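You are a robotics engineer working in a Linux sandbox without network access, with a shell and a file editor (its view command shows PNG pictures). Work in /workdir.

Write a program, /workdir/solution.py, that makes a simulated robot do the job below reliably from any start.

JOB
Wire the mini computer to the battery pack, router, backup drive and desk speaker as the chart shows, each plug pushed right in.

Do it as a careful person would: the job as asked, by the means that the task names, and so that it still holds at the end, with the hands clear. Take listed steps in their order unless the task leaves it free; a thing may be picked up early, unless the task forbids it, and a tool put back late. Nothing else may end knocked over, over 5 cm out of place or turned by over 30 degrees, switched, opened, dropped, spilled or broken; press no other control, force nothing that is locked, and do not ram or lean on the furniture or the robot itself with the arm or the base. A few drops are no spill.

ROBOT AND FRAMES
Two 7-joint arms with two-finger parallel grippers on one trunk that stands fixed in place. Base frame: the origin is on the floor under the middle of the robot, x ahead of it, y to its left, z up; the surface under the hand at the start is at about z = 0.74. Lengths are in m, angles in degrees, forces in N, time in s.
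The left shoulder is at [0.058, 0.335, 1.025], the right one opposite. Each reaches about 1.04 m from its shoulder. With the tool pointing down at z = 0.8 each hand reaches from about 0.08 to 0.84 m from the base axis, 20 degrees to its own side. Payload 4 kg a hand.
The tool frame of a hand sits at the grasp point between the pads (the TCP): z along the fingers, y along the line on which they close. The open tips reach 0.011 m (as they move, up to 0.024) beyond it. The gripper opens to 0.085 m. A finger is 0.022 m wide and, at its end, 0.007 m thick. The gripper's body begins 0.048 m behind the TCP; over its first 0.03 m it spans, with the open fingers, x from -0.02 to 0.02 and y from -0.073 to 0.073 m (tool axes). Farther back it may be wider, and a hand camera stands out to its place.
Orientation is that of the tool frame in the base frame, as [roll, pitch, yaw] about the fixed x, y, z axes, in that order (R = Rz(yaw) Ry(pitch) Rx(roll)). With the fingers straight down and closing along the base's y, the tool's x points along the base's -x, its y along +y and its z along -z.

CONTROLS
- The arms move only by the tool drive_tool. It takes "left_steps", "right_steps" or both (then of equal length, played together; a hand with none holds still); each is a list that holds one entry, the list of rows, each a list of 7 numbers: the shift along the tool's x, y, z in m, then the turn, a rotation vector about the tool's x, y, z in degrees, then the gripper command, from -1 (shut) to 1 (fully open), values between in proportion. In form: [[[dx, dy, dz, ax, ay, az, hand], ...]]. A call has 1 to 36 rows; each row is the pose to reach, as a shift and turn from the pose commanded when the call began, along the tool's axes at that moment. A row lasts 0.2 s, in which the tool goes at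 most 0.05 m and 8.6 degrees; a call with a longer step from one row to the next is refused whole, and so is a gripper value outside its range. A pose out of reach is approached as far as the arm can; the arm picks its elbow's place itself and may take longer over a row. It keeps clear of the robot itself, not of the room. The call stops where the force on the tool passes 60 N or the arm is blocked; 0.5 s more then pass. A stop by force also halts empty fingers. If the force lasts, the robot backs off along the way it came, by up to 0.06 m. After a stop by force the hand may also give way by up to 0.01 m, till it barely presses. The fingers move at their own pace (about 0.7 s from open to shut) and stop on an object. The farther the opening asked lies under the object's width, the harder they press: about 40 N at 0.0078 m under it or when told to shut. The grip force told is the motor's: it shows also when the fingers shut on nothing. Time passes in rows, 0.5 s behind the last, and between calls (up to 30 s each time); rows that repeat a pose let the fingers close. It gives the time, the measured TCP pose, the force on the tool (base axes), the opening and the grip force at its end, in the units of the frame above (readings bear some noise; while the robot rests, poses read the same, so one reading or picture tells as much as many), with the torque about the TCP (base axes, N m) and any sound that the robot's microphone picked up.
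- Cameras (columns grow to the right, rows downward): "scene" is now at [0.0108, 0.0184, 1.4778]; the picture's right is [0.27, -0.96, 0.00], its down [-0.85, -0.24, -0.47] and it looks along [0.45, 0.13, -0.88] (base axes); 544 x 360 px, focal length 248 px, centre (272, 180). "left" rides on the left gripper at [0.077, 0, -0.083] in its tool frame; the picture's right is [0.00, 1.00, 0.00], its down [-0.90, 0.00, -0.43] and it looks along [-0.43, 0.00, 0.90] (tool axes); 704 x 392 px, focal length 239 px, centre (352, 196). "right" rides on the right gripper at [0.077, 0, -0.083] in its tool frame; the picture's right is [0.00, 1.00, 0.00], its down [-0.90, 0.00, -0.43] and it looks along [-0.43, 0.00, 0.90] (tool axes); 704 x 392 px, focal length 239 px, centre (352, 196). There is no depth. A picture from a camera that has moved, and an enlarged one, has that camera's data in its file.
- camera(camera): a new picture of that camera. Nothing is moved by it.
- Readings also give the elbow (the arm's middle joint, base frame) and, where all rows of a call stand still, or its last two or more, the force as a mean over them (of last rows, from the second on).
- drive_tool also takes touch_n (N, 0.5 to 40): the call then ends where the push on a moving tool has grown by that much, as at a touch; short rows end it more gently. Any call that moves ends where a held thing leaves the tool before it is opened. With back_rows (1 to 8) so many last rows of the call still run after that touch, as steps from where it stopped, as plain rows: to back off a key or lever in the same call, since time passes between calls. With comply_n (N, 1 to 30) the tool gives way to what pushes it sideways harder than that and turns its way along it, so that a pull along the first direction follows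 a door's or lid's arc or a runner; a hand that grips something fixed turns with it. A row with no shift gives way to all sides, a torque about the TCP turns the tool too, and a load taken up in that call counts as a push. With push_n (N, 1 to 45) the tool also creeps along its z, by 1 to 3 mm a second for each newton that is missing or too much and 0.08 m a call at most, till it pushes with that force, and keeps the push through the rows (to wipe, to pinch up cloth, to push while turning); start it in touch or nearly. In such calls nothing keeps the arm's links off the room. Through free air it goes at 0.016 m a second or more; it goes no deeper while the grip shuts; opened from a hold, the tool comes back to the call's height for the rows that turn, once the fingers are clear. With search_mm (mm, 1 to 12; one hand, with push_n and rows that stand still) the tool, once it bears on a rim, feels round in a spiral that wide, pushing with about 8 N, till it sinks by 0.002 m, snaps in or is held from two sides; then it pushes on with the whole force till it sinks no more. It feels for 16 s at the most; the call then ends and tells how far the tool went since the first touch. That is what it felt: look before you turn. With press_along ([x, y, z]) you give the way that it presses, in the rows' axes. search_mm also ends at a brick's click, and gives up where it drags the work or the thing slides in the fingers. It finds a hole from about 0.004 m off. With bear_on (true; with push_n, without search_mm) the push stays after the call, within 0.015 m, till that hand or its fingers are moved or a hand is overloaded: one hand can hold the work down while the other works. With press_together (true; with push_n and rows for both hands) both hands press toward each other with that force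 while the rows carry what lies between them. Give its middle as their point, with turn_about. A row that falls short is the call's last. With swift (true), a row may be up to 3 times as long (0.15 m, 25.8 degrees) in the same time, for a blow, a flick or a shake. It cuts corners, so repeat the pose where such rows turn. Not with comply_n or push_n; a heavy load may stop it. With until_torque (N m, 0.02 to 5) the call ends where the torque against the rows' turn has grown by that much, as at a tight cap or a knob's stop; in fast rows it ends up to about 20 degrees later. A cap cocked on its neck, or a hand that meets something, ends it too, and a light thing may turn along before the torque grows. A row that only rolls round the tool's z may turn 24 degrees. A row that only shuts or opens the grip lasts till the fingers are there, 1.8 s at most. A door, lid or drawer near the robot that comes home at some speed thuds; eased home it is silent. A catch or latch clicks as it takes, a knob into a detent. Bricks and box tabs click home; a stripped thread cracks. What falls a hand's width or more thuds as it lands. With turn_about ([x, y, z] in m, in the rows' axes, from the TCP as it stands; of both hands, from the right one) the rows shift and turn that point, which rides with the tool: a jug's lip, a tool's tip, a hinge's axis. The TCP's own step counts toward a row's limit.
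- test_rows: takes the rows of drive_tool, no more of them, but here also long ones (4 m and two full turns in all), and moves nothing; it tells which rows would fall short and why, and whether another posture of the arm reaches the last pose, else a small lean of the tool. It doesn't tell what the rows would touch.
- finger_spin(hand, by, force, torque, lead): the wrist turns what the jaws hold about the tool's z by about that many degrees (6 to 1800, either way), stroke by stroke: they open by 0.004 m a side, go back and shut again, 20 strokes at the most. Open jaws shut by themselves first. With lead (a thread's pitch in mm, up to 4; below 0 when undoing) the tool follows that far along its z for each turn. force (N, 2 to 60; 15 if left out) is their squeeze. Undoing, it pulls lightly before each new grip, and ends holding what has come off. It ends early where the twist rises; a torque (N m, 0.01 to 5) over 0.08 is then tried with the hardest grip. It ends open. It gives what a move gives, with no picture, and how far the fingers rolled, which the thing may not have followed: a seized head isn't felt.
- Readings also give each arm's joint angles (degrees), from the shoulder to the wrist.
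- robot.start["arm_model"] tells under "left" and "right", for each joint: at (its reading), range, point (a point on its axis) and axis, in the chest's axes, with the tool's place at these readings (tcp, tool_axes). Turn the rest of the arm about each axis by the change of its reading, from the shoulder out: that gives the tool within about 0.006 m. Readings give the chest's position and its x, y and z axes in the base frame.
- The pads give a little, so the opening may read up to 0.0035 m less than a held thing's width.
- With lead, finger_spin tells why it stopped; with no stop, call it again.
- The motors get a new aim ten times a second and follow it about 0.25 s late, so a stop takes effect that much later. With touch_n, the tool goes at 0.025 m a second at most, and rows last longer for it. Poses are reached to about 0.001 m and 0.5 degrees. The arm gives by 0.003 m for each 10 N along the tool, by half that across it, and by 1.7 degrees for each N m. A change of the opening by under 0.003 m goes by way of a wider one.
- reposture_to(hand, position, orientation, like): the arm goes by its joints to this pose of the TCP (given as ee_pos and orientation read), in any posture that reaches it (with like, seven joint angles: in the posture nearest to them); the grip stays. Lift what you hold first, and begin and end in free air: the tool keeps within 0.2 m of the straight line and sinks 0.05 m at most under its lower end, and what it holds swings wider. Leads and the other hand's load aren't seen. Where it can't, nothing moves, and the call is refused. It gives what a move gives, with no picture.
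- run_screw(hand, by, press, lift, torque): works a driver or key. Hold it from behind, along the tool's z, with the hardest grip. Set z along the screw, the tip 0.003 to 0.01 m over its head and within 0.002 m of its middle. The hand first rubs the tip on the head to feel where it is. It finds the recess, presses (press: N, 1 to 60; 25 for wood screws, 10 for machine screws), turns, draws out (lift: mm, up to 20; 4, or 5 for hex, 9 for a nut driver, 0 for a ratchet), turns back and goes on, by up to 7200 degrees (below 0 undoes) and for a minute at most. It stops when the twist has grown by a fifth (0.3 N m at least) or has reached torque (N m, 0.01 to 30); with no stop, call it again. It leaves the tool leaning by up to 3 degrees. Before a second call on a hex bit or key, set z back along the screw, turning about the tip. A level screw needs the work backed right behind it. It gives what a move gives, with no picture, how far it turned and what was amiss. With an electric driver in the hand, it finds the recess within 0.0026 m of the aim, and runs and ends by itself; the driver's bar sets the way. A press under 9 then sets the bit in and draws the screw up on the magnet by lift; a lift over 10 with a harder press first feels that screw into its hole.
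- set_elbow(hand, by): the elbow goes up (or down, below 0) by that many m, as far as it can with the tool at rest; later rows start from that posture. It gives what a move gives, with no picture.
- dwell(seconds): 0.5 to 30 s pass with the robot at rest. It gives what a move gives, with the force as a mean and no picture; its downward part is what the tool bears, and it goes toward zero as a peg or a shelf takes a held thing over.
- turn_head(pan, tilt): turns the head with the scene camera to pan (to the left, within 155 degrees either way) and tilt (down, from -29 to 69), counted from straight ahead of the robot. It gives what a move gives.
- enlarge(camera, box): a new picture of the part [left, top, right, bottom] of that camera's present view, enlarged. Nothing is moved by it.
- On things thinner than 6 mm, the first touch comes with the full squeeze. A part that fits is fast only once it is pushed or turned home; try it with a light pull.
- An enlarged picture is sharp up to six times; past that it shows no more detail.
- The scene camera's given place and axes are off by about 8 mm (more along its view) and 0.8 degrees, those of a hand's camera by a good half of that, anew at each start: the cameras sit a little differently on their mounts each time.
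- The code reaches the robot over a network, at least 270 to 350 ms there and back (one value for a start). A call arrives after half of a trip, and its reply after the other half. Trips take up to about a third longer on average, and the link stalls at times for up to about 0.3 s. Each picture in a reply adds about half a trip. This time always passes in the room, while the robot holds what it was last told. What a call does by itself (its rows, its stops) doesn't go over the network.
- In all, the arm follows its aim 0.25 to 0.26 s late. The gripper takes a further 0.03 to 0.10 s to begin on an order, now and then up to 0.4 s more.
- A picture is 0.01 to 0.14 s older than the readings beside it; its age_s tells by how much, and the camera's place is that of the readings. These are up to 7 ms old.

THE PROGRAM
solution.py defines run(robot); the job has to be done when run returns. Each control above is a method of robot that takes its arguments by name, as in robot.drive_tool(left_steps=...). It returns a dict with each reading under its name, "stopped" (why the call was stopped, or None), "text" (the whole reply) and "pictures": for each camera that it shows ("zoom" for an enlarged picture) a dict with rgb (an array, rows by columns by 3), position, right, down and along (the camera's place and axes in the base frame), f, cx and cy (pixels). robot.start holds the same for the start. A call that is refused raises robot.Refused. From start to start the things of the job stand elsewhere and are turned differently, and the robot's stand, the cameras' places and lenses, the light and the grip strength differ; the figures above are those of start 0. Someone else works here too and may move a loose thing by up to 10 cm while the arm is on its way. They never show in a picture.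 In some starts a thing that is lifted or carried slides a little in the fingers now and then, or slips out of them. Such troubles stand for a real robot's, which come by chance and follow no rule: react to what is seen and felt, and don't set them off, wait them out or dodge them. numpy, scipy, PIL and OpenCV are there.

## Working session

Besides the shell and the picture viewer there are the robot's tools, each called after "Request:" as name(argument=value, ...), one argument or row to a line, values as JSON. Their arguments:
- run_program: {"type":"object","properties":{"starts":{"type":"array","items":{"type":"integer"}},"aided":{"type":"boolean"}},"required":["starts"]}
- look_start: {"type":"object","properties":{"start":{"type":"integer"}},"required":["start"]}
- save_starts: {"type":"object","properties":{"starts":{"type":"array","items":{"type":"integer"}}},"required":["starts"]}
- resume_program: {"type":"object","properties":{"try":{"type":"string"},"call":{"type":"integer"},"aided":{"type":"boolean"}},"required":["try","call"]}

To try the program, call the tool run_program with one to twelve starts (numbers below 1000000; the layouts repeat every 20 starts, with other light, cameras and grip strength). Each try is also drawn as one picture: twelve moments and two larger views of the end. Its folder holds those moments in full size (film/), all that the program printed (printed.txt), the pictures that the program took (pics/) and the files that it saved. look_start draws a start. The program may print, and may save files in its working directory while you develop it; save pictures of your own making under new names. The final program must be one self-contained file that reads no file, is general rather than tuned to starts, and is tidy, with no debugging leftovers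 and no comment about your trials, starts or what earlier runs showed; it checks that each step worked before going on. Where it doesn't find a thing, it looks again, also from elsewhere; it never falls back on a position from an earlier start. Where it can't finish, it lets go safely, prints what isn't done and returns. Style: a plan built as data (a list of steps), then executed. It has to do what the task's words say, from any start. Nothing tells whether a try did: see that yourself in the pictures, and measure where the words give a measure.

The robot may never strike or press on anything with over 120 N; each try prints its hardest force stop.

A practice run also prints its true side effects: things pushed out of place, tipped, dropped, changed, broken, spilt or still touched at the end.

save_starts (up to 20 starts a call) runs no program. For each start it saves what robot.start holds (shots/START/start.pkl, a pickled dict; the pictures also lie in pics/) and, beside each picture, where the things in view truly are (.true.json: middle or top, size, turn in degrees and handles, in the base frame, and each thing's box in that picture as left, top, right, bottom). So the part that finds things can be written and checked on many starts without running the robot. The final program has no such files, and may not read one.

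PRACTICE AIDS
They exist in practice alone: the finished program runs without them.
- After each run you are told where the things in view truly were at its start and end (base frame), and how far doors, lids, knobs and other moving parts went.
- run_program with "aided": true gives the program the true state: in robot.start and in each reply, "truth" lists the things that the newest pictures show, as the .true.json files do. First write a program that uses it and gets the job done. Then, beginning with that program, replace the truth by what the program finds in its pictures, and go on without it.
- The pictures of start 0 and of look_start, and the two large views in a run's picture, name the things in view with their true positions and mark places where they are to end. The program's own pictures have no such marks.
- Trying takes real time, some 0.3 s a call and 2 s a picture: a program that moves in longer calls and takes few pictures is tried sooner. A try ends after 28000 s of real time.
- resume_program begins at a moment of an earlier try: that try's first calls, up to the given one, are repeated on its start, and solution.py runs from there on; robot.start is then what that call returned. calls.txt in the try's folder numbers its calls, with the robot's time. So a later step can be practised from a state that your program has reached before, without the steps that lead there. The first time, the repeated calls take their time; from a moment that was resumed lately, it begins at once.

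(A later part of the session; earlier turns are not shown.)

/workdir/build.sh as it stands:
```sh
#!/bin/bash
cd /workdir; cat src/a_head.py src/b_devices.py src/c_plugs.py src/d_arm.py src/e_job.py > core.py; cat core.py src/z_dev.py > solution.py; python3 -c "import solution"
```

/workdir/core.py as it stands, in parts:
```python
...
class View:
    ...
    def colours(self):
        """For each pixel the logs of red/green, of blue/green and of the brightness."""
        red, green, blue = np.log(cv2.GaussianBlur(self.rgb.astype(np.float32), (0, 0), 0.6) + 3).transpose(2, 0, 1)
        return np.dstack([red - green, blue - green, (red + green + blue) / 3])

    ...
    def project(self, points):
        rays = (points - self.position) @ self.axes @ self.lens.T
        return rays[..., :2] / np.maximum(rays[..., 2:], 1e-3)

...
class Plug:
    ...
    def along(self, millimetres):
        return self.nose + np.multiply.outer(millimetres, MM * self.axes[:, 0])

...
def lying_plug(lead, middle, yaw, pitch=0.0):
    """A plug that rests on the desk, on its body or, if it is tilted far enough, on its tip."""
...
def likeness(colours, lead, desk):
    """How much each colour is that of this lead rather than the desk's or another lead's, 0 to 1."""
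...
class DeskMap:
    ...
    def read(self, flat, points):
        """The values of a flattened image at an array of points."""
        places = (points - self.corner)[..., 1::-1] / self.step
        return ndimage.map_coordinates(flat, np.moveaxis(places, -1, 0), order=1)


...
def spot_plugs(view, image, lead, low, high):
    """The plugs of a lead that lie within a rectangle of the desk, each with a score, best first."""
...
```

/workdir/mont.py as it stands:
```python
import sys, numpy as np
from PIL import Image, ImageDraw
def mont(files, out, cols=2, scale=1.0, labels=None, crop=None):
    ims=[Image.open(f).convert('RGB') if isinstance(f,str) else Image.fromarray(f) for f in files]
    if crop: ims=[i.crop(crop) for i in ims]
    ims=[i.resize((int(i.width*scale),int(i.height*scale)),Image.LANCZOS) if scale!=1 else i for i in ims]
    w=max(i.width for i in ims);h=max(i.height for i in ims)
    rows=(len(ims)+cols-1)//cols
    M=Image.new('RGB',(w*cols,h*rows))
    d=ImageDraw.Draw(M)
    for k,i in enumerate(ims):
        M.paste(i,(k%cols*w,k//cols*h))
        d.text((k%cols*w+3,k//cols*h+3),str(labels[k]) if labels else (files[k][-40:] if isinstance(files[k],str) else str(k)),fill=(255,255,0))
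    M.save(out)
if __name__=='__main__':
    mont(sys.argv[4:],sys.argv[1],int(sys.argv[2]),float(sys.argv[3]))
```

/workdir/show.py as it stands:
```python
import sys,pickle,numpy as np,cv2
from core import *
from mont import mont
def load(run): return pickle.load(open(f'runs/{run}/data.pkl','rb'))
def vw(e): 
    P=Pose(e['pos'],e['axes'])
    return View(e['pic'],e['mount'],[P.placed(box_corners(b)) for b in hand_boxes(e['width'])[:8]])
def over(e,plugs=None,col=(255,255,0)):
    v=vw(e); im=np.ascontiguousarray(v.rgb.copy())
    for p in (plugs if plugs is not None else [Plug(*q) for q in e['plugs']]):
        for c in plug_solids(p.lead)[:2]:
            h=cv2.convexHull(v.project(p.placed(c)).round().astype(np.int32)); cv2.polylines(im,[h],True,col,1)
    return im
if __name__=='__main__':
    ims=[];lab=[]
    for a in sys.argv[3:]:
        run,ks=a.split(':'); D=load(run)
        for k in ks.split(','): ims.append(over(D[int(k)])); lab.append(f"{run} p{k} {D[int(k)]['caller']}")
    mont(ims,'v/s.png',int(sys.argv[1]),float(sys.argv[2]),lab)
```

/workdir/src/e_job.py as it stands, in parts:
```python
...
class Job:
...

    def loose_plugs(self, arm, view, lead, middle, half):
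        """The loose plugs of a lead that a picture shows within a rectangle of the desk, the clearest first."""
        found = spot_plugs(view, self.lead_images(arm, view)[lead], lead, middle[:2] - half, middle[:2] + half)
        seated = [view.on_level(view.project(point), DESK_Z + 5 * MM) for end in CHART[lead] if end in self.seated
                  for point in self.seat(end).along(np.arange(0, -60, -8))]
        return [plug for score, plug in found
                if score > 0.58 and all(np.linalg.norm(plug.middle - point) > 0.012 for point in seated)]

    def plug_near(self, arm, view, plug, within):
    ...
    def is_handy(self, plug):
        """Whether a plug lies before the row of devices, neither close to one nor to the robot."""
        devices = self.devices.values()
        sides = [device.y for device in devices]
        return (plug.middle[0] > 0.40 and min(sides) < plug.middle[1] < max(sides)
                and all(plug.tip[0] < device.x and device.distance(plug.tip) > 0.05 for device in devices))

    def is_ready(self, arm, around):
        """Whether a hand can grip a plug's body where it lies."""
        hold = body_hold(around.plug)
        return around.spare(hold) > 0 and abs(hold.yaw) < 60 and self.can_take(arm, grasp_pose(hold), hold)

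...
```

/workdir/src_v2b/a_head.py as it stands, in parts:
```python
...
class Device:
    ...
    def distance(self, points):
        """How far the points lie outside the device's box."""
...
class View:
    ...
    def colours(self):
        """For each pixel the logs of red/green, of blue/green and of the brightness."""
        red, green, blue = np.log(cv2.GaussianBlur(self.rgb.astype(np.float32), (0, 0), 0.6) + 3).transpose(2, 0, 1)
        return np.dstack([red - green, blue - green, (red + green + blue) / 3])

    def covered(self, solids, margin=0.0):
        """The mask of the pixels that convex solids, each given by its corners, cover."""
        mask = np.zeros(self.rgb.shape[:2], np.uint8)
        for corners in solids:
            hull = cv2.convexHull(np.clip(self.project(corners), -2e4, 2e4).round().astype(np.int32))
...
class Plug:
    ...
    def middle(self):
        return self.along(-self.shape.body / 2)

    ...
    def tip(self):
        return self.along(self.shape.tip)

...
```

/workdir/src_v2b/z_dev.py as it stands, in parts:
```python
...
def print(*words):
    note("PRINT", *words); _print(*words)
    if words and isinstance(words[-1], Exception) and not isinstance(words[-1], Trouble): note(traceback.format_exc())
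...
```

```bash
cd /workdir && python3 - <<'E'
import cv2
from mont import mont
L=[(238,'right'),(198,'right'),(233,'right'),(219,'right'),(203,'right'),(183,'left'),(118,'left'),(230,'right'),(223,'left')]
mont([cv2.imread(f'shots/{s}/pics/000_{c}.png')[...,::-1].copy() for s,c in L],'v/s.png',3,0.7,[f'{s}{c}' for s,c in L])
E
```

```text
(no output)
```

View /workdir/v/s.png

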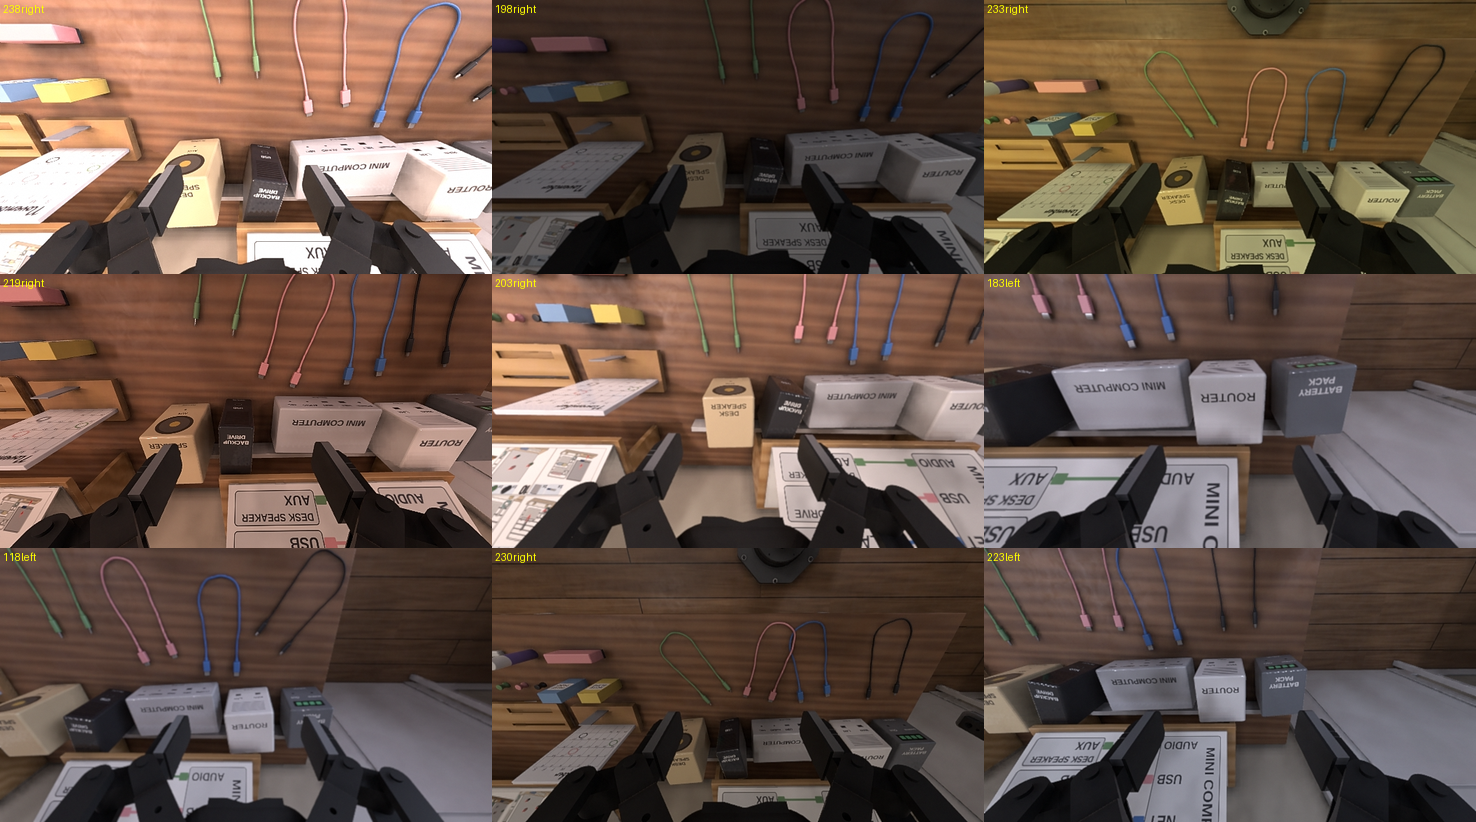

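Request:
run_program(
  starts=[238,198,233,219,203,183,118,223,230,122,202,109],
  aided=true,
)

```text
start 238: the program ran to its end; ended at 1033 s after 535 calls; force stops 0; side effects: og wiper tipped; og wiper was pushed out of place; picture: runs/028_start238/film.png
truly, at the start (base frame, m): power lead middle [0.333, 0.268, 0.742]; power plug middle [0.456, 0.226, 0.746], turned -127.0 degrees; power plug middle [0.409, 0.162, 0.746], turned -127.0 degrees; network lead middle [0.385, 0.062, 0.743]; network plug middle [0.511, 0.099, 0.746], turned -91.0 degrees; network plug middle [0.509, 0.019, 0.746], turned -91.0 degrees; data lead middle [0.356, -0.14, 0.742]; data plug middle [0.464, -0.068, 0.745], turned -74.0 degrees; data plug middle [0.486, -0.145, 0.745], turned -74.0 degrees; audio lead middle [0.282, -0.318, 0.742]; audio plug middle [0.402, -0.261, 0.745], turned -82.0 degrees; audio plug middle [0.413, -0.34, 0.745], turned -82.0 degrees; router middle [0.635, 0.136, 0.805], turned -85.0 degrees; battery pack middle [0.63, 0.279, 0.797], turned -86.0 degrees; backup drive middle [0.643, -0.248, 0.81], turned -99.0 degrees; desk speaker middle [0.628, -0.392, 0.815], turned -86.0 degrees
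truly, at the end (base frame, m): power lead middle [0.44, 0.13, 0.76]; power plug middle [0.557, 0.25, 0.78], turned -86.0 degrees; power plug middle [0.544, 0.014, 0.78], turned -86.0 degrees; network lead middle [0.439, 0.049, 0.759]; network plug middle [0.571, 0.102, 0.78], turned -84.0 degrees; network plug middle [0.548, -0.026, 0.78], turned -86.0 degrees; data lead middle [0.356, -0.14, 0.742]; data plug middle [0.464, -0.068, 0.745], turned -74.0 degrees; data plug middle [0.486, -0.145, 0.745], turned -74.0 degrees; audio lead middle [0.454, -0.256, 0.759]; audio plug middle [0.555, -0.105, 0.78], turned -86.0 degrees; audio plug middle [0.556, -0.397, 0.78], turned -86.0 degrees; desk calendar middle [0.587, -0.645, 0.85], turned -90.0 degrees; note pack middle [0.442, -0.6, 0.785], turned -90.0 degrees; basket divider middle [0.527, -0.645, 0.788], turned 0.0 degrees; felt wiper middle [0.35, -0.66, 0.797], turned 72.0 degrees
wire data - the fingers didn't shut on the lead alone
wire data - no loose data plug is to be seen
wire data - no loose data plug is to be seen
wire data - the data plug is no longer where it was seen
wire data - no loose data plug is to be seen
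wire data - no loose data plug is to be seen
wire data - no loose data plug is to be seen
wire data - no loose data plug is to be seen
recheck data - no loose data plug is to be seen
recheck data - no loose data plug is to be seen
recheck data - no loose data plug is to be seen
recheck data - no loose data plug is to be seen
recheck data - no loose data plug is to be seen
recheck data - no loose data plug is to be seen
recheck data - no loose data plug is to be seen
recheck data - no loose data plug is to be seen
Not done: the data plug is not in the backup drive's USB socket; the data plug is not in the mini computer's USB socket

start 198: the program ran to its end; ended at 684 s after 327 calls; force stops 0; side effects: none; picture: runs/028_start198/film.png
truly, at the start (base frame, m): power lead middle [0.333, 0.268, 0.742]; power plug middle [0.456, 0.226, 0.746], turned -127.0 degrees; power plug middle [0.409, 0.162, 0.746], turned -127.0 degrees; network lead middle [0.385, 0.062, 0.743]; network plug middle [0.511, 0.099, 0.746], turned -91.0 degrees; network plug middle [0.509, 0.019, 0.746], turned -91.0 degrees; data lead middle [0.356, -0.14, 0.742]; data plug middle [0.464, -0.068, 0.745], turned -74.0 degrees; data plug middle [0.486, -0.145, 0.745], turned -74.0 degrees; audio lead middle [0.282, -0.318, 0.742]; audio plug middle [0.402, -0.261, 0.745], turned -82.0 degrees; audio plug middle [0.413, -0.34, 0.745], turned -82.0 degrees; desk speaker middle [0.628, -0.392, 0.815], turned -86.0 degrees; backup drive middle [0.643, -0.248, 0.81], turned -99.0 degrees; router middle [0.635, 0.136, 0.805], turned -85.0 degrees; wiring chart middle [0.781, -0.07, 1.033], turned -90.0 degrees
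truly, at the end (base frame, m): power lead middle [0.439, 0.13, 0.76]; power plug middle [0.557, 0.249, 0.78], turned -86.0 degrees; power plug middle [0.543, 0.015, 0.78], turned -86.0 degrees; network lead middle [0.439, 0.049, 0.759]; network plug middle [0.572, 0.103, 0.78], turned -84.0 degrees; network plug middle [0.549, -0.025, 0.78], turned -86.0 degrees; data lead middle [0.441, -0.152, 0.759]; data plug middle [0.549, -0.065, 0.78], turned -86.0 degrees; data plug middle [0.569, -0.237, 0.78], turned -99.0 degrees; audio lead middle [0.453, -0.256, 0.76]; audio plug middle [0.555, -0.105, 0.78], turned -85.0 degrees; audio plug middle [0.556, -0.397, 0.78], turned -86.0 degrees; desk calendar middle [0.587, -0.645, 0.85], turned -90.0 degrees; note pack middle [0.442, -0.6, 0.785], turned -90.0 degrees; basket divider middle [0.527, -0.645, 0.788], turned 0.0 degrees; tab pack middle [0.442, -0.7, 0.785], turned -90.0 degrees
Done: all four leads are plugged in at both ends.

start 233: the program ran to its end; ended at 661 s after 315 calls; force stops 0; side effects: none; picture: runs/028_start233/film.png
truly, at the start (base frame, m): power lead middle [0.396, 0.251, 0.742]; power plug middle [0.526, 0.26, 0.746], turned -104.0 degrees; power plug middle [0.506, 0.182, 0.746], turned -104.0 degrees; network lead middle [0.449, 0.044, 0.743]; network plug middle [0.57, 0.095, 0.746], turned -85.0 degrees; network plug middle [0.578, 0.015, 0.746], turned -85.0 degrees; data lead middle [0.449, -0.112, 0.742]; data plug middle [0.576, -0.087, 0.745], turned -97.0 degrees; data plug middle [0.567, -0.167, 0.745], turned -97.0 degrees; audio lead middle [0.409, -0.351, 0.742]; audio plug middle [0.499, -0.255, 0.745], turned -61.0 degrees; audio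 plug middle [0.538, -0.325, 0.745], turned -61.0 degrees; router middle [0.697, 0.185, 0.805], turned -90.0 degrees; battery pack middle [0.695, 0.321, 0.797], turned -88.0 degrees; mini computer middle [0.697, -0.029, 0.779], turned -90.0 degrees; wiring chart middle [0.831, -0.02, 1.033], turned -90.0 degrees
truly, at the end (base frame, m): power lead middle [0.512, 0.173, 0.76]; power plug middle [0.621, 0.294, 0.78], turned -88.0 degrees; power plug middle [0.622, 0.051, 0.78], turned -90.0 degrees; network lead middle [0.502, 0.08, 0.758]; network plug middle [0.624, 0.159, 0.78], turned -90.0 degrees; network plug middle [0.623, 0.011, 0.78], turned -90.0 degrees; data lead middle [0.502, -0.1, 0.759]; data plug middle [0.622, -0.029, 0.78], turned -89.0 degrees; data plug middle [0.619, -0.185, 0.78], turned -104.0 degrees; audio lead middle [0.51, -0.205, 0.76]; audio plug middle [0.625, -0.069, 0.78], turned -90.0 degrees; audio plug middle [0.607, -0.34, 0.78], turned -84.0 degrees; note pack middle [0.492, -0.55, 0.785], turned -90.0 degrees; desk calendar middle [0.637, -0.595, 0.85], turned -90.0 degrees; tab pack middle [0.492, -0.65, 0.785], turned -90.0 degrees; felt wiper middle [0.402, -0.6, 0.765], turned -90.0 degrees
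Done: all four leads are plugged in at both ends.

start 219: the program ran to its end; ended at 727 s after 362 calls; force stops 0; side effects: none; picture: runs/028_start219/film.png
truly, at the start (base frame, m): power lead middle [0.293, 0.239, 0.742]; power plug middle [0.427, 0.306, 0.746], turned -71.0 degrees; power plug middle [0.401, 0.214, 0.746], turned -79.0 degrees; network lead middle [0.328, 0.116, 0.743]; network plug middle [0.443, 0.163, 0.746], turned -83.0 degrees; network plug middle [0.462, 0.095, 0.746], turned -90.0 degrees; data lead middle [0.339, -0.028, 0.742]; data plug middle [0.469, -0.026, 0.745], turned -107.0 degrees; data plug middle [0.446, -0.102, 0.745], turned -107.0 degrees; audio lead middle [0.22, -0.169, 0.742]; audio plug middle [0.352, -0.163, 0.745], turned -105.0 degrees; audio plug middle [0.331, -0.24, 0.746], turned -105.0 degrees; backup drive middle [0.58, -0.165, 0.81], turned -93.0 degrees; desk speaker middle [0.591, -0.285, 0.815], turned -89.0 degrees; wiring chart middle [0.731, 0.03, 1.033], turned -90.0 degrees; mini computer middle [0.577, 0.035, 0.779], turned -92.0 degrees
truly, at the end (base frame, m): power lead middle [0.39, 0.23, 0.759]; power plug middle [0.501, 0.338, 0.78], turned -89.0 degrees; power plug middle [0.506, 0.118, 0.779], turned -93.0 degrees; network lead middle [0.393, 0.145, 0.758]; network plug middle [0.525, 0.209, 0.779], turned -90.0 degrees; network plug middle [0.506, 0.077, 0.78], turned -92.0 degrees; data lead middle [0.387, -0.061, 0.758]; data plug middle [0.502, 0.037, 0.78], turned -90.0 degrees; data plug middle [0.504, -0.161, 0.78], turned -93.0 degrees; audio lead middle [0.407, -0.147, 0.762]; audio plug middle [0.504, -0.003, 0.78], turned -92.0 degrees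; audio plug middle [0.518, -0.286, 0.78], turned -89.0 degrees; desk calendar middle [0.537, -0.545, 0.85], turned -90.0 degrees; basket divider middle [0.477, -0.545, 0.788], turned 0.0 degrees; note pack middle [0.392, -0.5, 0.785], turned -90.0 degrees; tab pack middle [0.392, -0.6, 0.785], turned -90.0 degrees
Done: all four leads are plugged in at both ends.

start 203: the program ran to its end; ended at 679 s after 324 calls; force stops 0; side effects: none; picture: runs/028_start203/film.png
truly, at the start (base frame, m): power lead middle [0.294, 0.109, 0.742]; power plug middle [0.413, 0.161, 0.746], turned -84.0 degrees; power plug middle [0.421, 0.081, 0.746], turned -84.0 degrees; network lead middle [0.336, -0.095, 0.743]; network plug middle [0.454, -0.036, 0.746], turned -81.0 degrees; network plug middle [0.466, -0.115, 0.746], turned -81.0 degrees; data lead middle [0.294, -0.218, 0.742]; data plug middle [0.418, -0.179, 0.745], turned -91.0 degrees; data plug middle [0.417, -0.259, 0.745], turned -91.0 degrees; audio lead middle [0.322, -0.463, 0.742]; audio plug middle [0.441, -0.405, 0.745], turned -82.0 degrees; audio plug middle [0.453, -0.485, 0.745], turned -82.0 degrees; wiring chart middle [0.731, -0.12, 1.033], turned -90.0 degrees; router middle [0.577, 0.078, 0.805], turned -89.0 degrees; desk speaker middle [0.59, -0.419, 0.815], turned -88.0 degrees; backup drive middle [0.586, -0.301, 0.81], turned -102.0 degrees
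truly, at the end (base frame, m): power lead middle [0.386, 0.074, 0.758]; power plug middle [0.499, 0.189, 0.779], turned -85.0 degrees; power plug middle [0.499, -0.035, 0.78], turned -89.0 degrees; network lead middle [0.383, -0.017, 0.759]; network plug middle [0.509, 0.048, 0.78], turned -89.0 degrees; network plug middle [0.503, -0.075, 0.78], turned -88.0 degrees; data lead middle [0.389, -0.2, 0.758]; data plug middle [0.502, -0.115, 0.78], turned -87.0 degrees; data plug middle [0.512, -0.286, 0.779], turned -102.0 degrees; audio lead middle [0.405, -0.293, 0.761]; audio plug middle [0.506, -0.155, 0.78], turned -88.0 degrees; audio plug middle [0.518, -0.422, 0.78], turned -88.0 degrees; desk calendar middle [0.537, -0.695, 0.85], turned -90.0 degrees; note pack middle [0.392, -0.65, 0.785], turned -90.0 degrees; basket divider middle [0.477, -0.695, 0.788], turned 0.0 degrees; desk speaker middle [0.59, -0.419, 0.815], turned -88.0 degrees
Done: all four leads are plugged in at both ends.

start 183: the program ran to its end; ended at 692 s after 341 calls; force stops 0; side effects: none; picture: runs/028_start183/film.png
truly, at the start (base frame, m): power lead middle [0.294, 0.109, 0.742]; power plug middle [0.413, 0.161, 0.746], turned -84.0 degrees; power plug middle [0.421, 0.081, 0.746], turned -84.0 degrees; network lead middle [0.336, -0.095, 0.743]; network plug middle [0.454, -0.036, 0.746], turned -81.0 degrees; network plug middle [0.466, -0.115, 0.746], turned -81.0 degrees; data lead middle [0.294, -0.218, 0.742]; data plug middle [0.418, -0.179, 0.745], turned -91.0 degrees; data plug middle [0.417, -0.259, 0.745], turned -91.0 degrees; audio lead middle [0.322, -0.463, 0.742]; audio plug middle [0.441, -0.405, 0.745], turned -82.0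 degrees; audio plug middle [0.453, -0.485, 0.745], turned -82.0 degrees; router middle [0.577, 0.078, 0.805], turned -89.0 degrees; battery pack middle [0.571, 0.221, 0.797], turned -85.0 degrees; wiring chart middle [0.731, -0.12, 1.033], turned -90.0 degrees; backup drive middle [0.586, -0.301, 0.81], turned -102.0 degrees
truly, at the end (base frame, m): power lead middle [0.386, 0.074, 0.758]; power plug middle [0.498, 0.189, 0.78], turned -85.0 degrees; power plug middle [0.5, -0.035, 0.78], turned -89.0 degrees; network lead middle [0.39, -0.013, 0.76]; network plug middle [0.522, 0.048, 0.78], turned -88.0 degrees; network plug middle [0.503, -0.075, 0.78], turned -88.0 degrees; data lead middle [0.39, -0.2, 0.759]; data plug middle [0.503, -0.115, 0.78], turned -88.0 degrees; data plug middle [0.513, -0.286, 0.78], turned -102.0 degrees; audio lead middle [0.404, -0.293, 0.761]; audio plug middle [0.506, -0.155, 0.78], turned -88.0 degrees; audio plug middle [0.518, -0.422, 0.78], turned -88.0 degrees; desk calendar middle [0.537, -0.695, 0.85], turned -90.0 degrees; note pack middle [0.392, -0.65, 0.785], turned -90.0 degrees; basket divider middle [0.477, -0.695, 0.788], turned 0.0 degrees; desk speaker middle [0.59, -0.419, 0.815], turned -88.0 degrees
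Done: all four leads are plugged in at both ends.

start 118: the program ran to its end; ended at 673 s after 323 calls; force stops 0; side effects: none; picture: runs/028_start118/film.png
truly, at the start (base frame, m): power lead middle [0.333, 0.268, 0.742]; power plug middle [0.456, 0.226, 0.746], turned -127.0 degrees; power plug middle [0.409, 0.162, 0.746], turned -127.0 degrees; network lead middle [0.385, 0.062, 0.743]; network plug middle [0.511, 0.099, 0.746], turned -91.0 degrees; network plug middle [0.509, 0.019, 0.746], turned -91.0 degrees; data lead middle [0.356, -0.14, 0.742]; data plug middle [0.464, -0.068, 0.745], turned -74.0 degrees; data plug middle [0.486, -0.145, 0.745], turned -74.0 degrees; audio lead middle [0.282, -0.318, 0.742]; audio plug middle [0.402, -0.261, 0.745], turned -82.0 degrees; audio plug middle [0.413, -0.34, 0.745], turned -82.0 degrees; backup drive middle [0.643, -0.248, 0.81], turned -99.0 degrees; desk speaker middle [0.628, -0.392, 0.815], turned -86.0 degrees; router middle [0.635, 0.136, 0.805], turned -85.0 degrees; battery pack middle [0.63, 0.279, 0.797], turned -86.0 degrees
truly, at the end (base frame, m): power lead middle [0.439, 0.13, 0.76]; power plug middle [0.557, 0.249, 0.78], turned -86.0 degrees; power plug middle [0.544, 0.015, 0.78], turned -87.0 degrees; network lead middle [0.439, 0.048, 0.759]; network plug middle [0.572, 0.102, 0.78], turned -84.0 degrees; network plug middle [0.548, -0.025, 0.78], turned -87.0 degrees; data lead middle [0.441, -0.152, 0.759]; data plug middle [0.549, -0.065, 0.78], turned -86.0 degrees; data plug middle [0.569, -0.237, 0.78], turned -99.0 degrees; audio lead middle [0.453, -0.256, 0.761]; audio plug middle [0.554, -0.105, 0.78], turned -85.0 degrees; audio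 plug middle [0.556, -0.397, 0.78], turned -86.0 degrees; desk calendar middle [0.587, -0.645, 0.85], turned -90.0 degrees; note pack middle [0.442, -0.6, 0.785], turned -90.0 degrees; basket divider middle [0.527, -0.645, 0.788], turned 0.0 degrees; tab pack middle [0.442, -0.7, 0.785], turned -90.0 degrees
Done: all four leads are plugged in at both ends.

start 223: the program ran to its end; ended at 713 s after 343 calls; force stops 0; side effects: none; picture: runs/028_start223/film.png
truly, at the start (base frame, m): power lead middle [0.294, 0.109, 0.742]; power plug middle [0.413, 0.161, 0.746], turned -84.0 degrees; power plug middle [0.421, 0.081, 0.746], turned -84.0 degrees; network lead middle [0.336, -0.095, 0.743]; network plug middle [0.454, -0.036, 0.746], turned -81.0 degrees; network plug middle [0.466, -0.115, 0.746], turned -81.0 degrees; data lead middle [0.294, -0.218, 0.742]; data plug middle [0.418, -0.179, 0.745], turned -91.0 degrees; data plug middle [0.417, -0.259, 0.745], turned -91.0 degrees; audio lead middle [0.322, -0.464, 0.742]; audio plug middle [0.441, -0.406, 0.745], turned -82.0 degrees; audio plug middle [0.453, -0.485, 0.745], turned -82.0 degrees; desk speaker middle [0.59, -0.419, 0.815], turned -88.0 degrees; backup drive middle [0.586, -0.302, 0.81], turned -102.0 degrees; router middle [0.577, 0.077, 0.805], turned -89.0 degrees; desk calendar middle [0.537, -0.695, 0.85], turned -90.0 degrees
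truly, at the end (base frame, m): power lead middle [0.386, 0.074, 0.759]; power plug middle [0.499, 0.189, 0.78], turned -85.0 degrees; power plug middle [0.499, -0.035, 0.78], turned -89.0 degrees; network lead middle [0.383, -0.018, 0.759]; network plug middle [0.508, 0.048, 0.78], turned -89.0 degrees; network plug middle [0.503, -0.075, 0.78], turned -88.0 degrees; data lead middle [0.39, -0.2, 0.759]; data plug middle [0.503, -0.115, 0.78], turned -88.0 degrees; data plug middle [0.513, -0.287, 0.78], turned -102.0 degrees; audio lead middle [0.404, -0.293, 0.761]; audio plug middle [0.506, -0.155, 0.78], turned -88.0 degrees; audio plug middle [0.518, -0.422, 0.78], turned -88.0 degrees; desk calendar middle [0.537, -0.695, 0.85], turned -90.0 degrees; note pack middle [0.392, -0.65, 0.785], turned -90.0 degrees; basket divider middle [0.477, -0.695, 0.788], turned 0.0 degrees; desk speaker middle [0.59, -0.419, 0.815], turned -88.0 degrees
Done: all four leads are plugged in at both ends.

start 230: the program ran to its end; ended at 692 s after 335 calls; force stops 0; side effects: none; picture: runs/028_start230/film.png
truly, at the start (base frame, m): power lead middle [0.447, 0.191, 0.742]; power plug middle [0.561, 0.255, 0.746], turned -79.0 degrees; power plug middle [0.577, 0.176, 0.746], turned -79.0 degrees; network lead middle [0.453, -0.028, 0.743]; network plug middle [0.563, 0.045, 0.746], turned -73.0 degrees; network plug middle [0.585, -0.032, 0.746], turned -75.0 degrees; data lead middle [0.456, -0.128, 0.744]; data plug middle [0.585, -0.118, 0.745], turned -105.0 degrees; data plug middle [0.567, -0.196, 0.745], turned -106.0 degrees; audio lead middle [0.474, -0.364, 0.742]; audio plug middle [0.553, -0.258, 0.745], turned -54.0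 degrees; audio plug middle [0.6, -0.323, 0.745], turned -54.0 degrees; router middle [0.738, 0.137, 0.805], turned -87.0 degrees; mini computer middle [0.732, -0.068, 0.779], turned -87.0 degrees; battery pack middle [0.735, 0.277, 0.797], turned -87.0 degrees; backup drive middle [0.732, -0.24, 0.81], turned -78.0 degrees
truly, at the end (base frame, m): power lead middle [0.548, 0.127, 0.758]; power plug middle [0.662, 0.247, 0.78], turned -86.0 degrees; power plug middle [0.654, 0.009, 0.78], turned -88.0 degrees; network lead middle [0.542, 0.034, 0.759]; network plug middle [0.673, 0.104, 0.78], turned -86.0 degrees; network plug middle [0.657, -0.031, 0.78], turned -87.0 degrees; data lead middle [0.543, -0.173, 0.759]; data plug middle [0.657, -0.072, 0.78], turned -86.0 degrees; data plug middle [0.66, -0.256, 0.78], turned -78.0 degrees; audio lead middle [0.556, -0.255, 0.761]; audio plug middle [0.661, -0.111, 0.78], turned -87.0 degrees; audio plug middle [0.661, -0.389, 0.78], turned -83.0 degrees; note pack middle [0.542, -0.6, 0.785], turned -90.0 degrees; felt wiper middle [0.452, -0.65, 0.765], turned -90.0 degrees; tab pack middle [0.542, -0.7, 0.785], turned -90.0 degrees; desk calendar middle [0.687, -0.645, 0.85], turned -90.0 degrees
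Done: all four leads are plugged in at both ends.

start 122: the program ran to its end; ended at 704 s after 334 calls; force stops 0; side effects: none; picture: runs/028_start122/film.png
truly, at the start (base frame, m): power lead middle [0.49, 0.246, 0.742]; power plug middle [0.596, 0.321, 0.746], turned -72.0 degrees; power plug middle [0.62, 0.245, 0.746], turned -72.0 degrees; network lead middle [0.447, 0.047, 0.743]; network plug middle [0.572, 0.087, 0.746], turned -89.0 degrees; network plug middle [0.573, 0.007, 0.746], turned -89.0 degrees; data lead middle [0.418, 0.009, 0.742]; data plug middle [0.542, 0.048, 0.745], turned -90.0 degrees; data plug middle [0.541, -0.032, 0.745], turned -90.0 degrees; audio lead middle [0.444, -0.195, 0.742]; audio plug middle [0.557, -0.125, 0.745], turned -76.0 degrees; audio plug middle [0.577, -0.202, 0.745], turned -76.0 degrees; router middle [0.736, 0.23, 0.805], turned -95.0 degrees; backup drive middle [0.733, -0.16, 0.81], turned -83.0 degrees; desk speaker middle [0.739, -0.295, 0.815], turned -99.0 degrees; battery pack middle [0.717, 0.377, 0.797], turned -91.0 degrees
truly, at the end (base frame, m): power lead middle [0.548, 0.226, 0.759]; power plug middle [0.642, 0.353, 0.781], turned -90.0 degrees; power plug middle [0.673, 0.11, 0.78], turned -90.0 degrees; network lead middle [0.547, 0.138, 0.759]; network plug middle [0.664, 0.209, 0.78], turned -95.0 degrees; network plug middle [0.674, 0.07, 0.78], turned -91.0 degrees; data lead middle [0.55, -0.07, 0.759]; data plug middle [0.671, 0.03, 0.78], turned -88.0 degrees; data plug middle [0.659, -0.169, 0.78], turned -83.0 degrees; audio lead middle [0.564, -0.142, 0.759]; audio plug middle [0.674, -0.01, 0.78], turned -90.0 degrees; audio plug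 middle [0.668, -0.284, 0.78], turned -99.0 degrees; note pack middle [0.542, -0.5, 0.785], turned -90.0 degrees; felt wiper middle [0.452, -0.55, 0.765], turned -90.0 degrees; tab pack middle [0.542, -0.6, 0.785], turned -90.0 degrees; desk calendar middle [0.687, -0.545, 0.85], turned -90.0 degrees
Done: all four leads are plugged in at both ends.

start 202: the program ran to its end; ended at 778 s after 370 calls; force stops 0; side effects: none; picture: runs/028_start202/film.png
truly, at the start (base frame, m): power lead middle [0.49, 0.245, 0.742]; power plug middle [0.596, 0.321, 0.746], turned -72.0 degrees; power plug middle [0.621, 0.245, 0.746], turned -72.0 degrees; network lead middle [0.447, 0.046, 0.743]; network plug middle [0.572, 0.087, 0.746], turned -89.0 degrees; network plug middle [0.573, 0.007, 0.746], turned -89.0 degrees; data lead middle [0.418, 0.009, 0.742]; data plug middle [0.542, 0.048, 0.745], turned -90.0 degrees; data plug middle [0.541, -0.032, 0.745], turned -90.0 degrees; audio lead middle [0.444, -0.195, 0.742]; audio plug middle [0.557, -0.125, 0.745], turned -76.0 degrees; audio plug middle [0.576, -0.202, 0.745], turned -76.0 degrees; router middle [0.736, 0.23, 0.805], turned -95.0 degrees; battery pack middle [0.717, 0.377, 0.797], turned -91.0 degrees; backup drive middle [0.733, -0.16, 0.81], turned -83.0 degrees; desk speaker middle [0.739, -0.296, 0.815], turned -99.0 degrees
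truly, at the end (base frame, m): power lead middle [0.549, 0.227, 0.759]; power plug middle [0.643, 0.353, 0.78], turned -91.0 degrees; power plug middle [0.673, 0.11, 0.78], turned -90.0 degrees; network lead middle [0.553, 0.139, 0.759]; network plug middle [0.675, 0.206, 0.78], turned -93.0 degrees; network plug middle [0.675, 0.07, 0.78], turned -90.0 degrees; data lead middle [0.55, -0.07, 0.759]; data plug middle [0.672, 0.03, 0.78], turned -88.0 degrees; data plug middle [0.658, -0.169, 0.78], turned -84.0 degrees; audio lead middle [0.564, -0.142, 0.759]; audio plug middle [0.674, -0.01, 0.78], turned -89.0 degrees; audio plug middle [0.667, -0.284, 0.78], turned -99.0 degrees; note pack middle [0.542, -0.5, 0.785], turned -90.0 degrees; felt wiper middle [0.452, -0.55, 0.765], turned -90.0 degrees; tab pack middle [0.542, -0.6, 0.785], turned -90.0 degrees; desk calendar middle [0.687, -0.545, 0.85], turned -90.0 degrees
wire network - the mini computer's NET socket is no longer where it was seen
Done: all four leads are plugged in at both ends.

start 109: the program ran to its end; ended at 672 s after 328 calls; force stops 0; side effects: none; picture: runs/028_start109/film.png
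truly, at the start (base frame, m): power lead middle [0.293, 0.26, 0.742]; power plug middle [0.423, 0.265, 0.746], turned -106.0 degrees; power plug middle [0.401, 0.188, 0.746], turned -106.0 degrees; network lead middle [0.306, 0.029, 0.743]; network plug middle [0.434, 0.061, 0.746], turned -94.0 degrees; network plug middle [0.429, -0.019, 0.746], turned -94.0 degrees; data lead middle [0.347, -0.177, 0.742]; data plug middle [0.433, -0.08, 0.745], turned -60.0 degrees; data plug middle [0.474, -0.149, 0.745], turned -60.0 degrees; audio lead middle [0.268, -0.417, 0.742]; audio plug middle [0.356, -0.318, 0.745], turned -59.0 degrees; audio plug middle [0.397, -0.386, 0.745], turned -59.0 degrees; router middle [0.584, 0.125, 0.805], turned -82.0 degrees; backup drive middle [0.59, -0.25, 0.81], turned -77.0 degrees; battery pack middle [0.567, 0.257, 0.797], turned -91.0 degrees; wiring chart middle [0.731, -0.07, 1.033], turned -90.0 degrees
truly, at the end (base frame, m): power lead middle [0.386, 0.121, 0.759]; power plug middle [0.492, 0.234, 0.779], turned -92.0 degrees; power plug middle [0.505, 0.011, 0.78], turned -91.0 degrees; network lead middle [0.391, 0.022, 0.759]; network plug middle [0.52, 0.088, 0.78], turned -83.0 degrees; network plug middle [0.506, -0.029, 0.78], turned -90.0 degrees; data lead middle [0.397, -0.178, 0.759]; data plug middle [0.505, -0.069, 0.78], turned -88.0 degrees; data plug middle [0.516, -0.267, 0.78], turned -78.0 degrees; audio lead middle [0.406, -0.256, 0.762]; audio plug middle [0.508, -0.109, 0.78], turned -89.0 degrees; audio plug middle [0.51, -0.395, 0.78], turned -84.0 degrees; desk calendar middle [0.537, -0.645, 0.85], turned -90.0 degrees; note pack middle [0.392, -0.6, 0.785], turned -90.0 degrees; basket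 divider middle [0.477, -0.645, 0.788], turned 0.0 degrees; desk speaker middle [0.583, -0.388, 0.815], turned -84.0 degrees
Done: all four leads are plugged in at both ends.
```

```bash
cd /workdir; python3 brief.py 028 | grep -v "no loose" | cut -c1-190; grep -n -A26 -m1 "spotted data" runs/028_start238/log.txt | cut -c1-260
```

```text
== 028_start109 672s 328 calls cal ['20 0.0785', '20 0.0622'] loc>=0.75 inhand sh>=0.77 dx<=0.9 dp<=2.3 seat sh>=0.96 dx -1.2..0.9 ey -0.8 slides 1
   true last8: along -2.5..1.0 side<=1.4 yaw<=3 tilt<=2 Done: 
   c266 p62 can't take
== 028_start118 673s 323 calls cal ['19 0.0563', '19 0.085'] loc>=0.78 inhand sh>=0.70 dx<=1.2 dp<=1.8 seat sh>=0.94 dx -1.0..0.8 ey 0.4 slides 1
   true last8: along -1.9..0.8 side<=0.8 yaw<=2 tilt<=1 Done: 
== 028_start122 704s 334 calls cal ['20 0.053', '20 0.0745'] loc>=0.76 inhand sh>=0.73 dx<=1.4 dp<=2.2 seat sh>=0.98 dx -1.5..1.4 ey -0.1 slides 1
   true last8: along -2.5..1.2 side<=1.0 yaw<=2 tilt<=2 Done: 
== 028_start183 692s 341 calls cal ['20 0.0593', '20 0.0368'] loc>=0.76 inhand sh>=0.67 dx<=0.6 dp<=2.4 seat sh>=0.98 dx -0.4..0.9 ey -0.3 slides 1
   true last8: along -1.5..0.9 side<=1.5 yaw<=4 tilt<=1 Done: 
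== 028_start198 684s 327 calls cal ['20 0.0707', '20 0.0666'] loc>=0.77 inhand sh>=0.61 dx<=2.1 dp<=4.9 seat sh>=0.94 dx -0.9..0.7 ey 1.4 slides 1
   true last8: along -1.9..1.0 side<=0.9 yaw<=2 tilt<=1 Done: 
== 028_start202 778s 370 calls cal ['20 0.0835', '20 0.038'] loc>=0.75 inhand sh>=0.76 dx<=0.8 dp<=3.2 seat sh>=0.97 dx -1.2..1.3 ey -0.9 slides 1
   true last8: along -2.5..0.4 side<=1.0 yaw<=3 tilt<=1 Done: 
   c131 p32 PRINT wire network - the mini computer's NET socket is no longer where it was seen
   c198 p44 PUSH True n=12 F=17 [-2.6  0.3  0.1] [-0.9 -0.6  0.5]1 [ 2.2 -0.   0.7]1 [ 3.8 -0.4 -0.6]3 [ 7.2 -0.1 -0.6]5 [ 8.7 -0.3 -0.2]9 [10.8 -0.5 -0.1]10 [15.6 -2.3 -0.3]8 [19.5 
== 028_start203 679s 324 calls cal ['19 0.0865', '20 0.0622'] loc>=0.73 inhand sh>=0.71 dx<=1.0 dp<=2.2 seat sh>=0.98 dx -1.6..0.8 ey 1.0 slides 1
   true last8: along -2.4..0.9 side<=1.1 yaw<=3 tilt<=3 Done: 
== 028_start219 727s 362 calls cal ['20 0.0508', '20 0.0915'] loc>=0.77 inhand sh>=0.62 dx<=1.6 dp<=4.0 seat sh>=1.00 dx -1.8..1.3 ey 0.1 slides 2
   true last8: along -2.6..1.4 side<=1.0 yaw<=2 tilt<=2 Done: 
   c191 p45 PUSH False n=3 F=6 [-1.6 -0.6 -0.5] [-0.1  0.6  0.8]0 [ 1.6  0.9 -0.2]2 [ 1.7  0.6 -0.3]6
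   c249 p57 can't take
== 028_start223 713s 343 calls cal ['19 0.0623', '20 0.0511'] loc>=0.77 inhand sh>=0.69 dx<=1.9 dp<=2.1 seat sh>=1.00 dx -0.5..1.1 ey 0.6 slides 1
   true last8: along -2.0..0.9 side<=0.7 yaw<=2 tilt<=1 Done: 
== 028_start230 692s 335 calls cal ['20 0.0435', '20 0.0488'] loc>=0.77 inhand sh>=0.67 dx<=1.7 dp<=3.5 seat sh>=0.98 dx -1.1..0.9 ey 0.4 slides 2
   true last8: along -1.6..0.6 side<=1.7 yaw<=3 tilt<=1 Done: 
== 028_start233 660s 315 calls cal ['20 0.0687', '20 0.0447'] loc>=0.75 inhand sh>=0.71 dx<=1.9 dp<=2.3 seat sh>=0.94 dx -1.1..1.3 ey 0.2 slides 0
   true last8: along -2.5..1.0 side<=1.3 yaw<=1 tilt<=1 Done: 
== 028_start238 1033s 535 calls cal ['20 0.0886', '20 0.0461'] loc>=0.75 inhand sh>=0.85 dx<=0.4 dp<=1.4 seat sh>=0.96 dx -1.2..1.3 ey -0.2 slides 3
   true last8: along -2.8..1.0 side<=1.2 yaw<=2 tilt<=1 Not do
   c194 p48 can't take
   c195 p48 can't take
   c196 p48 can't take
   c203 p48 PRINT wire data - the fingers didn't shut on the lead alone
   c253 p67 PRINT wire data - the data plug is no longer where it was seen
   c535 p159 PRINT Not done: the data plug is not in the backup drive's USB socket; the data plug is not in the mini computer's USB socket
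118:[185 404s p44] spotted data []
119-[187 407s p45] spotted data []
120-[189 410s p46] spotted data []
121-[191 413s p47] spotted data [(0.62, ([ 348., -612.]), 97)]
122-[193 417s p48] spotted data []
123-[193 417s p48] down spare -7.9 at [ 348.4 -612.1  745. ] yaw 97.1 pitch 0.0 TRUE-est [ 446.4 -194.5    0. ] yaw -81.1 tilt 90
124-[193 417s p48] SLIDE by 4.5  back 115 spare 3.2 shift [41.1 31.8  0. ] to spare 10.9
125-[194 417s p48] can't take
126-[195 417s p48] can't take
127-[196 417s p48] can't take
128-[203 431s p48] PRINT wire data - the fingers didn't shut on the lead alone
129-[211 446s p49] located backup drive 0.91 (582.7 -239.3 -9.2)
130-[211 446s p49] seatfit share 0.00 dx 0.0 dpitch 0.0 at [ 569.4 -237.1  780. ] yaw -9.2 pitch -0.0 TRUE-est [-97.   77.6 -35. ] yaw 25.2 tilt 90
131-[211 446s p49] seatfit share 0.00 dx 0.0 dpitch 0.0 at [ 561.5 -235.8  780. ] yaw -9.2 pitch -0.0 TRUE-est [-89.   77.6 -35. ] yaw 25.2 tilt 90
132-[211 446s p49] aim True [ 0.1 -0.1  0. ]
133-[211 446s p49] EXAMINE backup drive USB False
134-[213 450s p50] located mini computer 0.768 (563.1 -64.8 3.9)
135-[213 450s p50] seatfit share 0.00 dx 0.0 dpitch 0.0 at [549.6 -65.7 780. ] yaw 3.9 pitch 0.0 TRUE-est [-85.6   3.5 -35. ] yaw 12.1 tilt 90
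136-[213 450s p50] seatfit share 0.00 dx 0.0 dpitch 0.0 at [541.7 -66.3 780. ] yaw 3.9 pitch 0.0 TRUE-est [-77.6   3.5 -35. ] yaw 12.1 tilt 90
137-[213 450s p50] aim True [ 0.2 -0.1  0. ]
138-[213 450s p50] EXAMINE mini computer USB False
139-[215 453s p51] spotted data []
140-[217 456s p52] spotted data []
141-[219 459s p53] spotted data []
142-[221 463s p54] spotted data []
143-[221 463s p54] PRINT wire data - no loose data plug is to be seen
144-[226 472s p55] located backup drive 0.907 (582.4 -239.2 -9.2)
```

```bash
cd /workdir && python3 show.py 3 0.7 028_start238:44,45,47,48,43,5 && python3 - <<'E'
from show import *
np.set_printoptions(precision=2,suppress=True,linewidth=200)
D=load('028_start238')
for k in (44,45,46):
    e=D[k]; v=vw(e)
    for t in e['truth']:
        if t['name'] in('data plug',):
            p=lying_plug('data',np.array(t['centre']),t['yaw']+90)
            px=v.project(p.along(np.arange(-24,-3,4.))).round().astype(int)
            print(k,np.median(v.rgb[px[:,1],px[:,0]],0),np.median(v.colours[px[:,1],px[:,0]]-e['desk'],0),e['desk'])
E
```

```text
44 [255.  231.5 233.5] [-0.27  0.24  0.43] [ 0.37 -0.23  5.06]
44 [253.5 220.  221. ] [-0.23  0.23  0.4 ] [ 0.37 -0.23  5.06]
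45 [255.  206.5 208. ] [-0.16  0.24  0.36] [ 0.37 -0.23  5.06]
45 [254.5 200.5 201.5] [-0.13  0.23  0.34] [ 0.37 -0.23  5.06]
46 [255. 222. 223.] [-0.23  0.23  0.4 ] [ 0.37 -0.23  5.06]
46 [254.5 210.  210. ] [-0.18  0.23  0.37] [ 0.37 -0.23  5.06]
```

View /workdir/v/s.png

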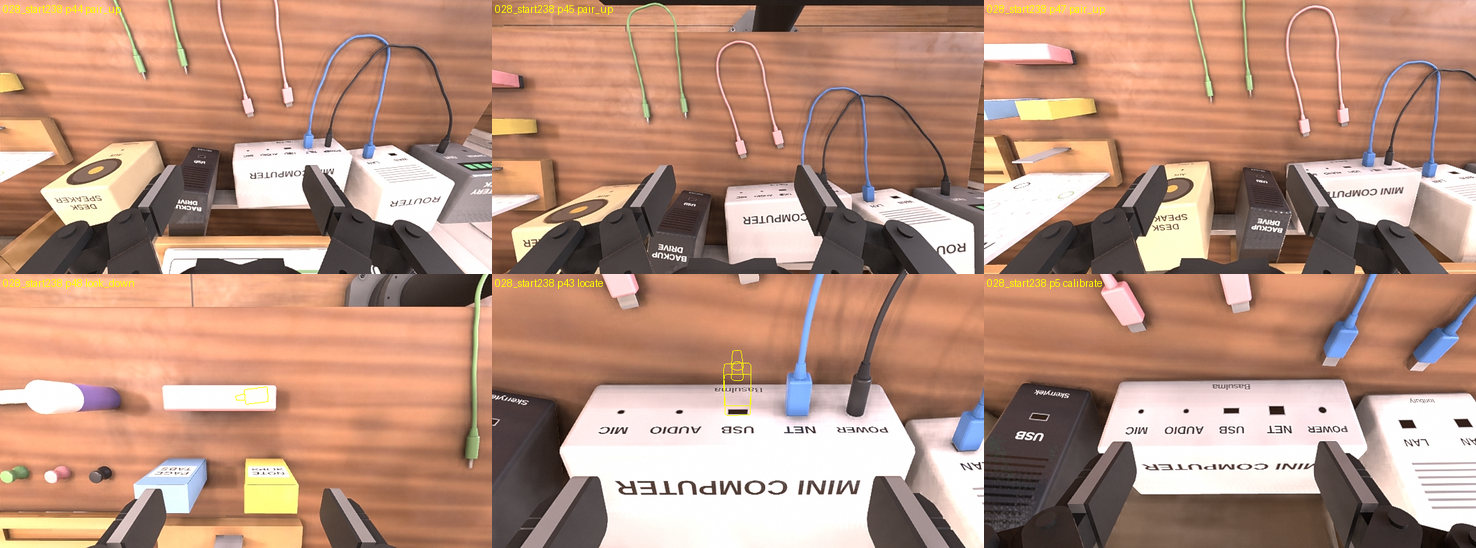

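```bash
cd /workdir && python3 - <<'E'
p='src/a_head.py'; s=open(p).read()
old=s[s.index('        """For each pixel the logs of red/green'):s.index('        return np.dstack([red - green')]
new='''        """For each pixel the logs of red/green, of blue/green and of the brightness.

        Red that is overexposed, but not white, is taken to be as strong as it is on wood and on pink.
        """
        red, green, blue = cv2.GaussianBlur(self.rgb.astype(np.float32), (0, 0), 0.6).transpose(2, 0, 1)
        clipped = np.clip((red - 238) / 10, 0, 1) * np.clip((252 - green) / 10, 0, 1)
        red, green, blue = np.log(np.array([red + clipped * np.maximum(1.55 * green - red, 0), green, blue]) + 3)
'''
s=s.replace(old,new); open(p,'w').write(s)
p='src/e_job.py'; s=open(p).read()
old='''        return [plug for score, plug in found
                if score > 0.58 and all(np.linalg.norm(plug.middle - point) > 0.012 for point in seated)]
'''
new='''        return [plug for score, plug in found if score > 0.58 and self.beyond_row(plug) < 0.17
                and all(np.linalg.norm(plug.middle - point) > 0.012 for point in seated)]
'''
assert old in s; s=s.replace(old,new)
old='''    def loose_plugs('''
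new='''    def beyond_row(self, plug):
        """How far a plug lies to the side of the row of devices, out where other things are kept."""
        sides = [device.y for device in self.devices.values()]
        return max(min(sides) - plug.middle[1], plug.middle[1] - max(sides))

    def loose_plugs('''
s=s.replace(old,new)
old=s[s.index("        devices = self.devices.values()\n        sides"):s.index("    def is_ready")]
new='''        return (plug.middle[0] > 0.40 and self.beyond_row(plug) < 0
                and all(plug.tip[0] < device.x and device.distance(plug.tip) > 0.05
                        for device in self.devices.values()))

'''
s=s.replace(old,new); open(p,'w').write(s)
E
./build.sh; python3 - <<'E'
from show import *
D=load('028_start238'); ims=[];lab=[]
for k in (44,43,5):
    e=D[k]; v=vw(e); desk=D[44]['desk']
    ims+=[v.rgb,np.repeat((255*likeness(v.colours,'data',desk))[...,None],3,2).astype(np.uint8)]; lab+=[str(k)]*2
mont(ims,'v/s.png',2,0.8,lab)
for k in (44,45,46,47):
    e=D[k]; v=vw(e); print([(round(s,2),(p.middle[:2]*1e3).round()) for s,p in spot_plugs(v,likeness(v.colours,'data',desk),'data',np.array([0.2,-0.5]),np.array([0.54,0.2]))])
E
```

```text
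[(np.float32(0.89), array([464., -68.])), (np.float32(0.85), array([ 485., -145.]))]
[(np.float32(0.89), array([464., -69.])), (np.float32(0.87), array([ 486., -146.])), (np.float32(0.35), array([ 333., -198.])), (np.float32(0.31), array([ 310., -195.]))]
[(np.float32(0.92), array([ 485., -144.])), (np.float32(0.87), array([464., -67.])), (np.float32(0.35), array([ 330., -197.])), (np.float32(0.31), array([ 289., -194.])), (np.float32(0.3), array([ 354., -193.])), (np.float32(0.26), array([ 273., -156.]))]
[(np.float32(0.97), array([464., -68.])), (np.float32(0.92), array([ 485., -146.])), (np.float32(0.28), array([ 262., -127.])), (np.float32(0.28), array([339., -90.])), (np.float32(0.27), array([ 280., -110.])), (np.float32(0.27), array([ 308., -197.]))]
```

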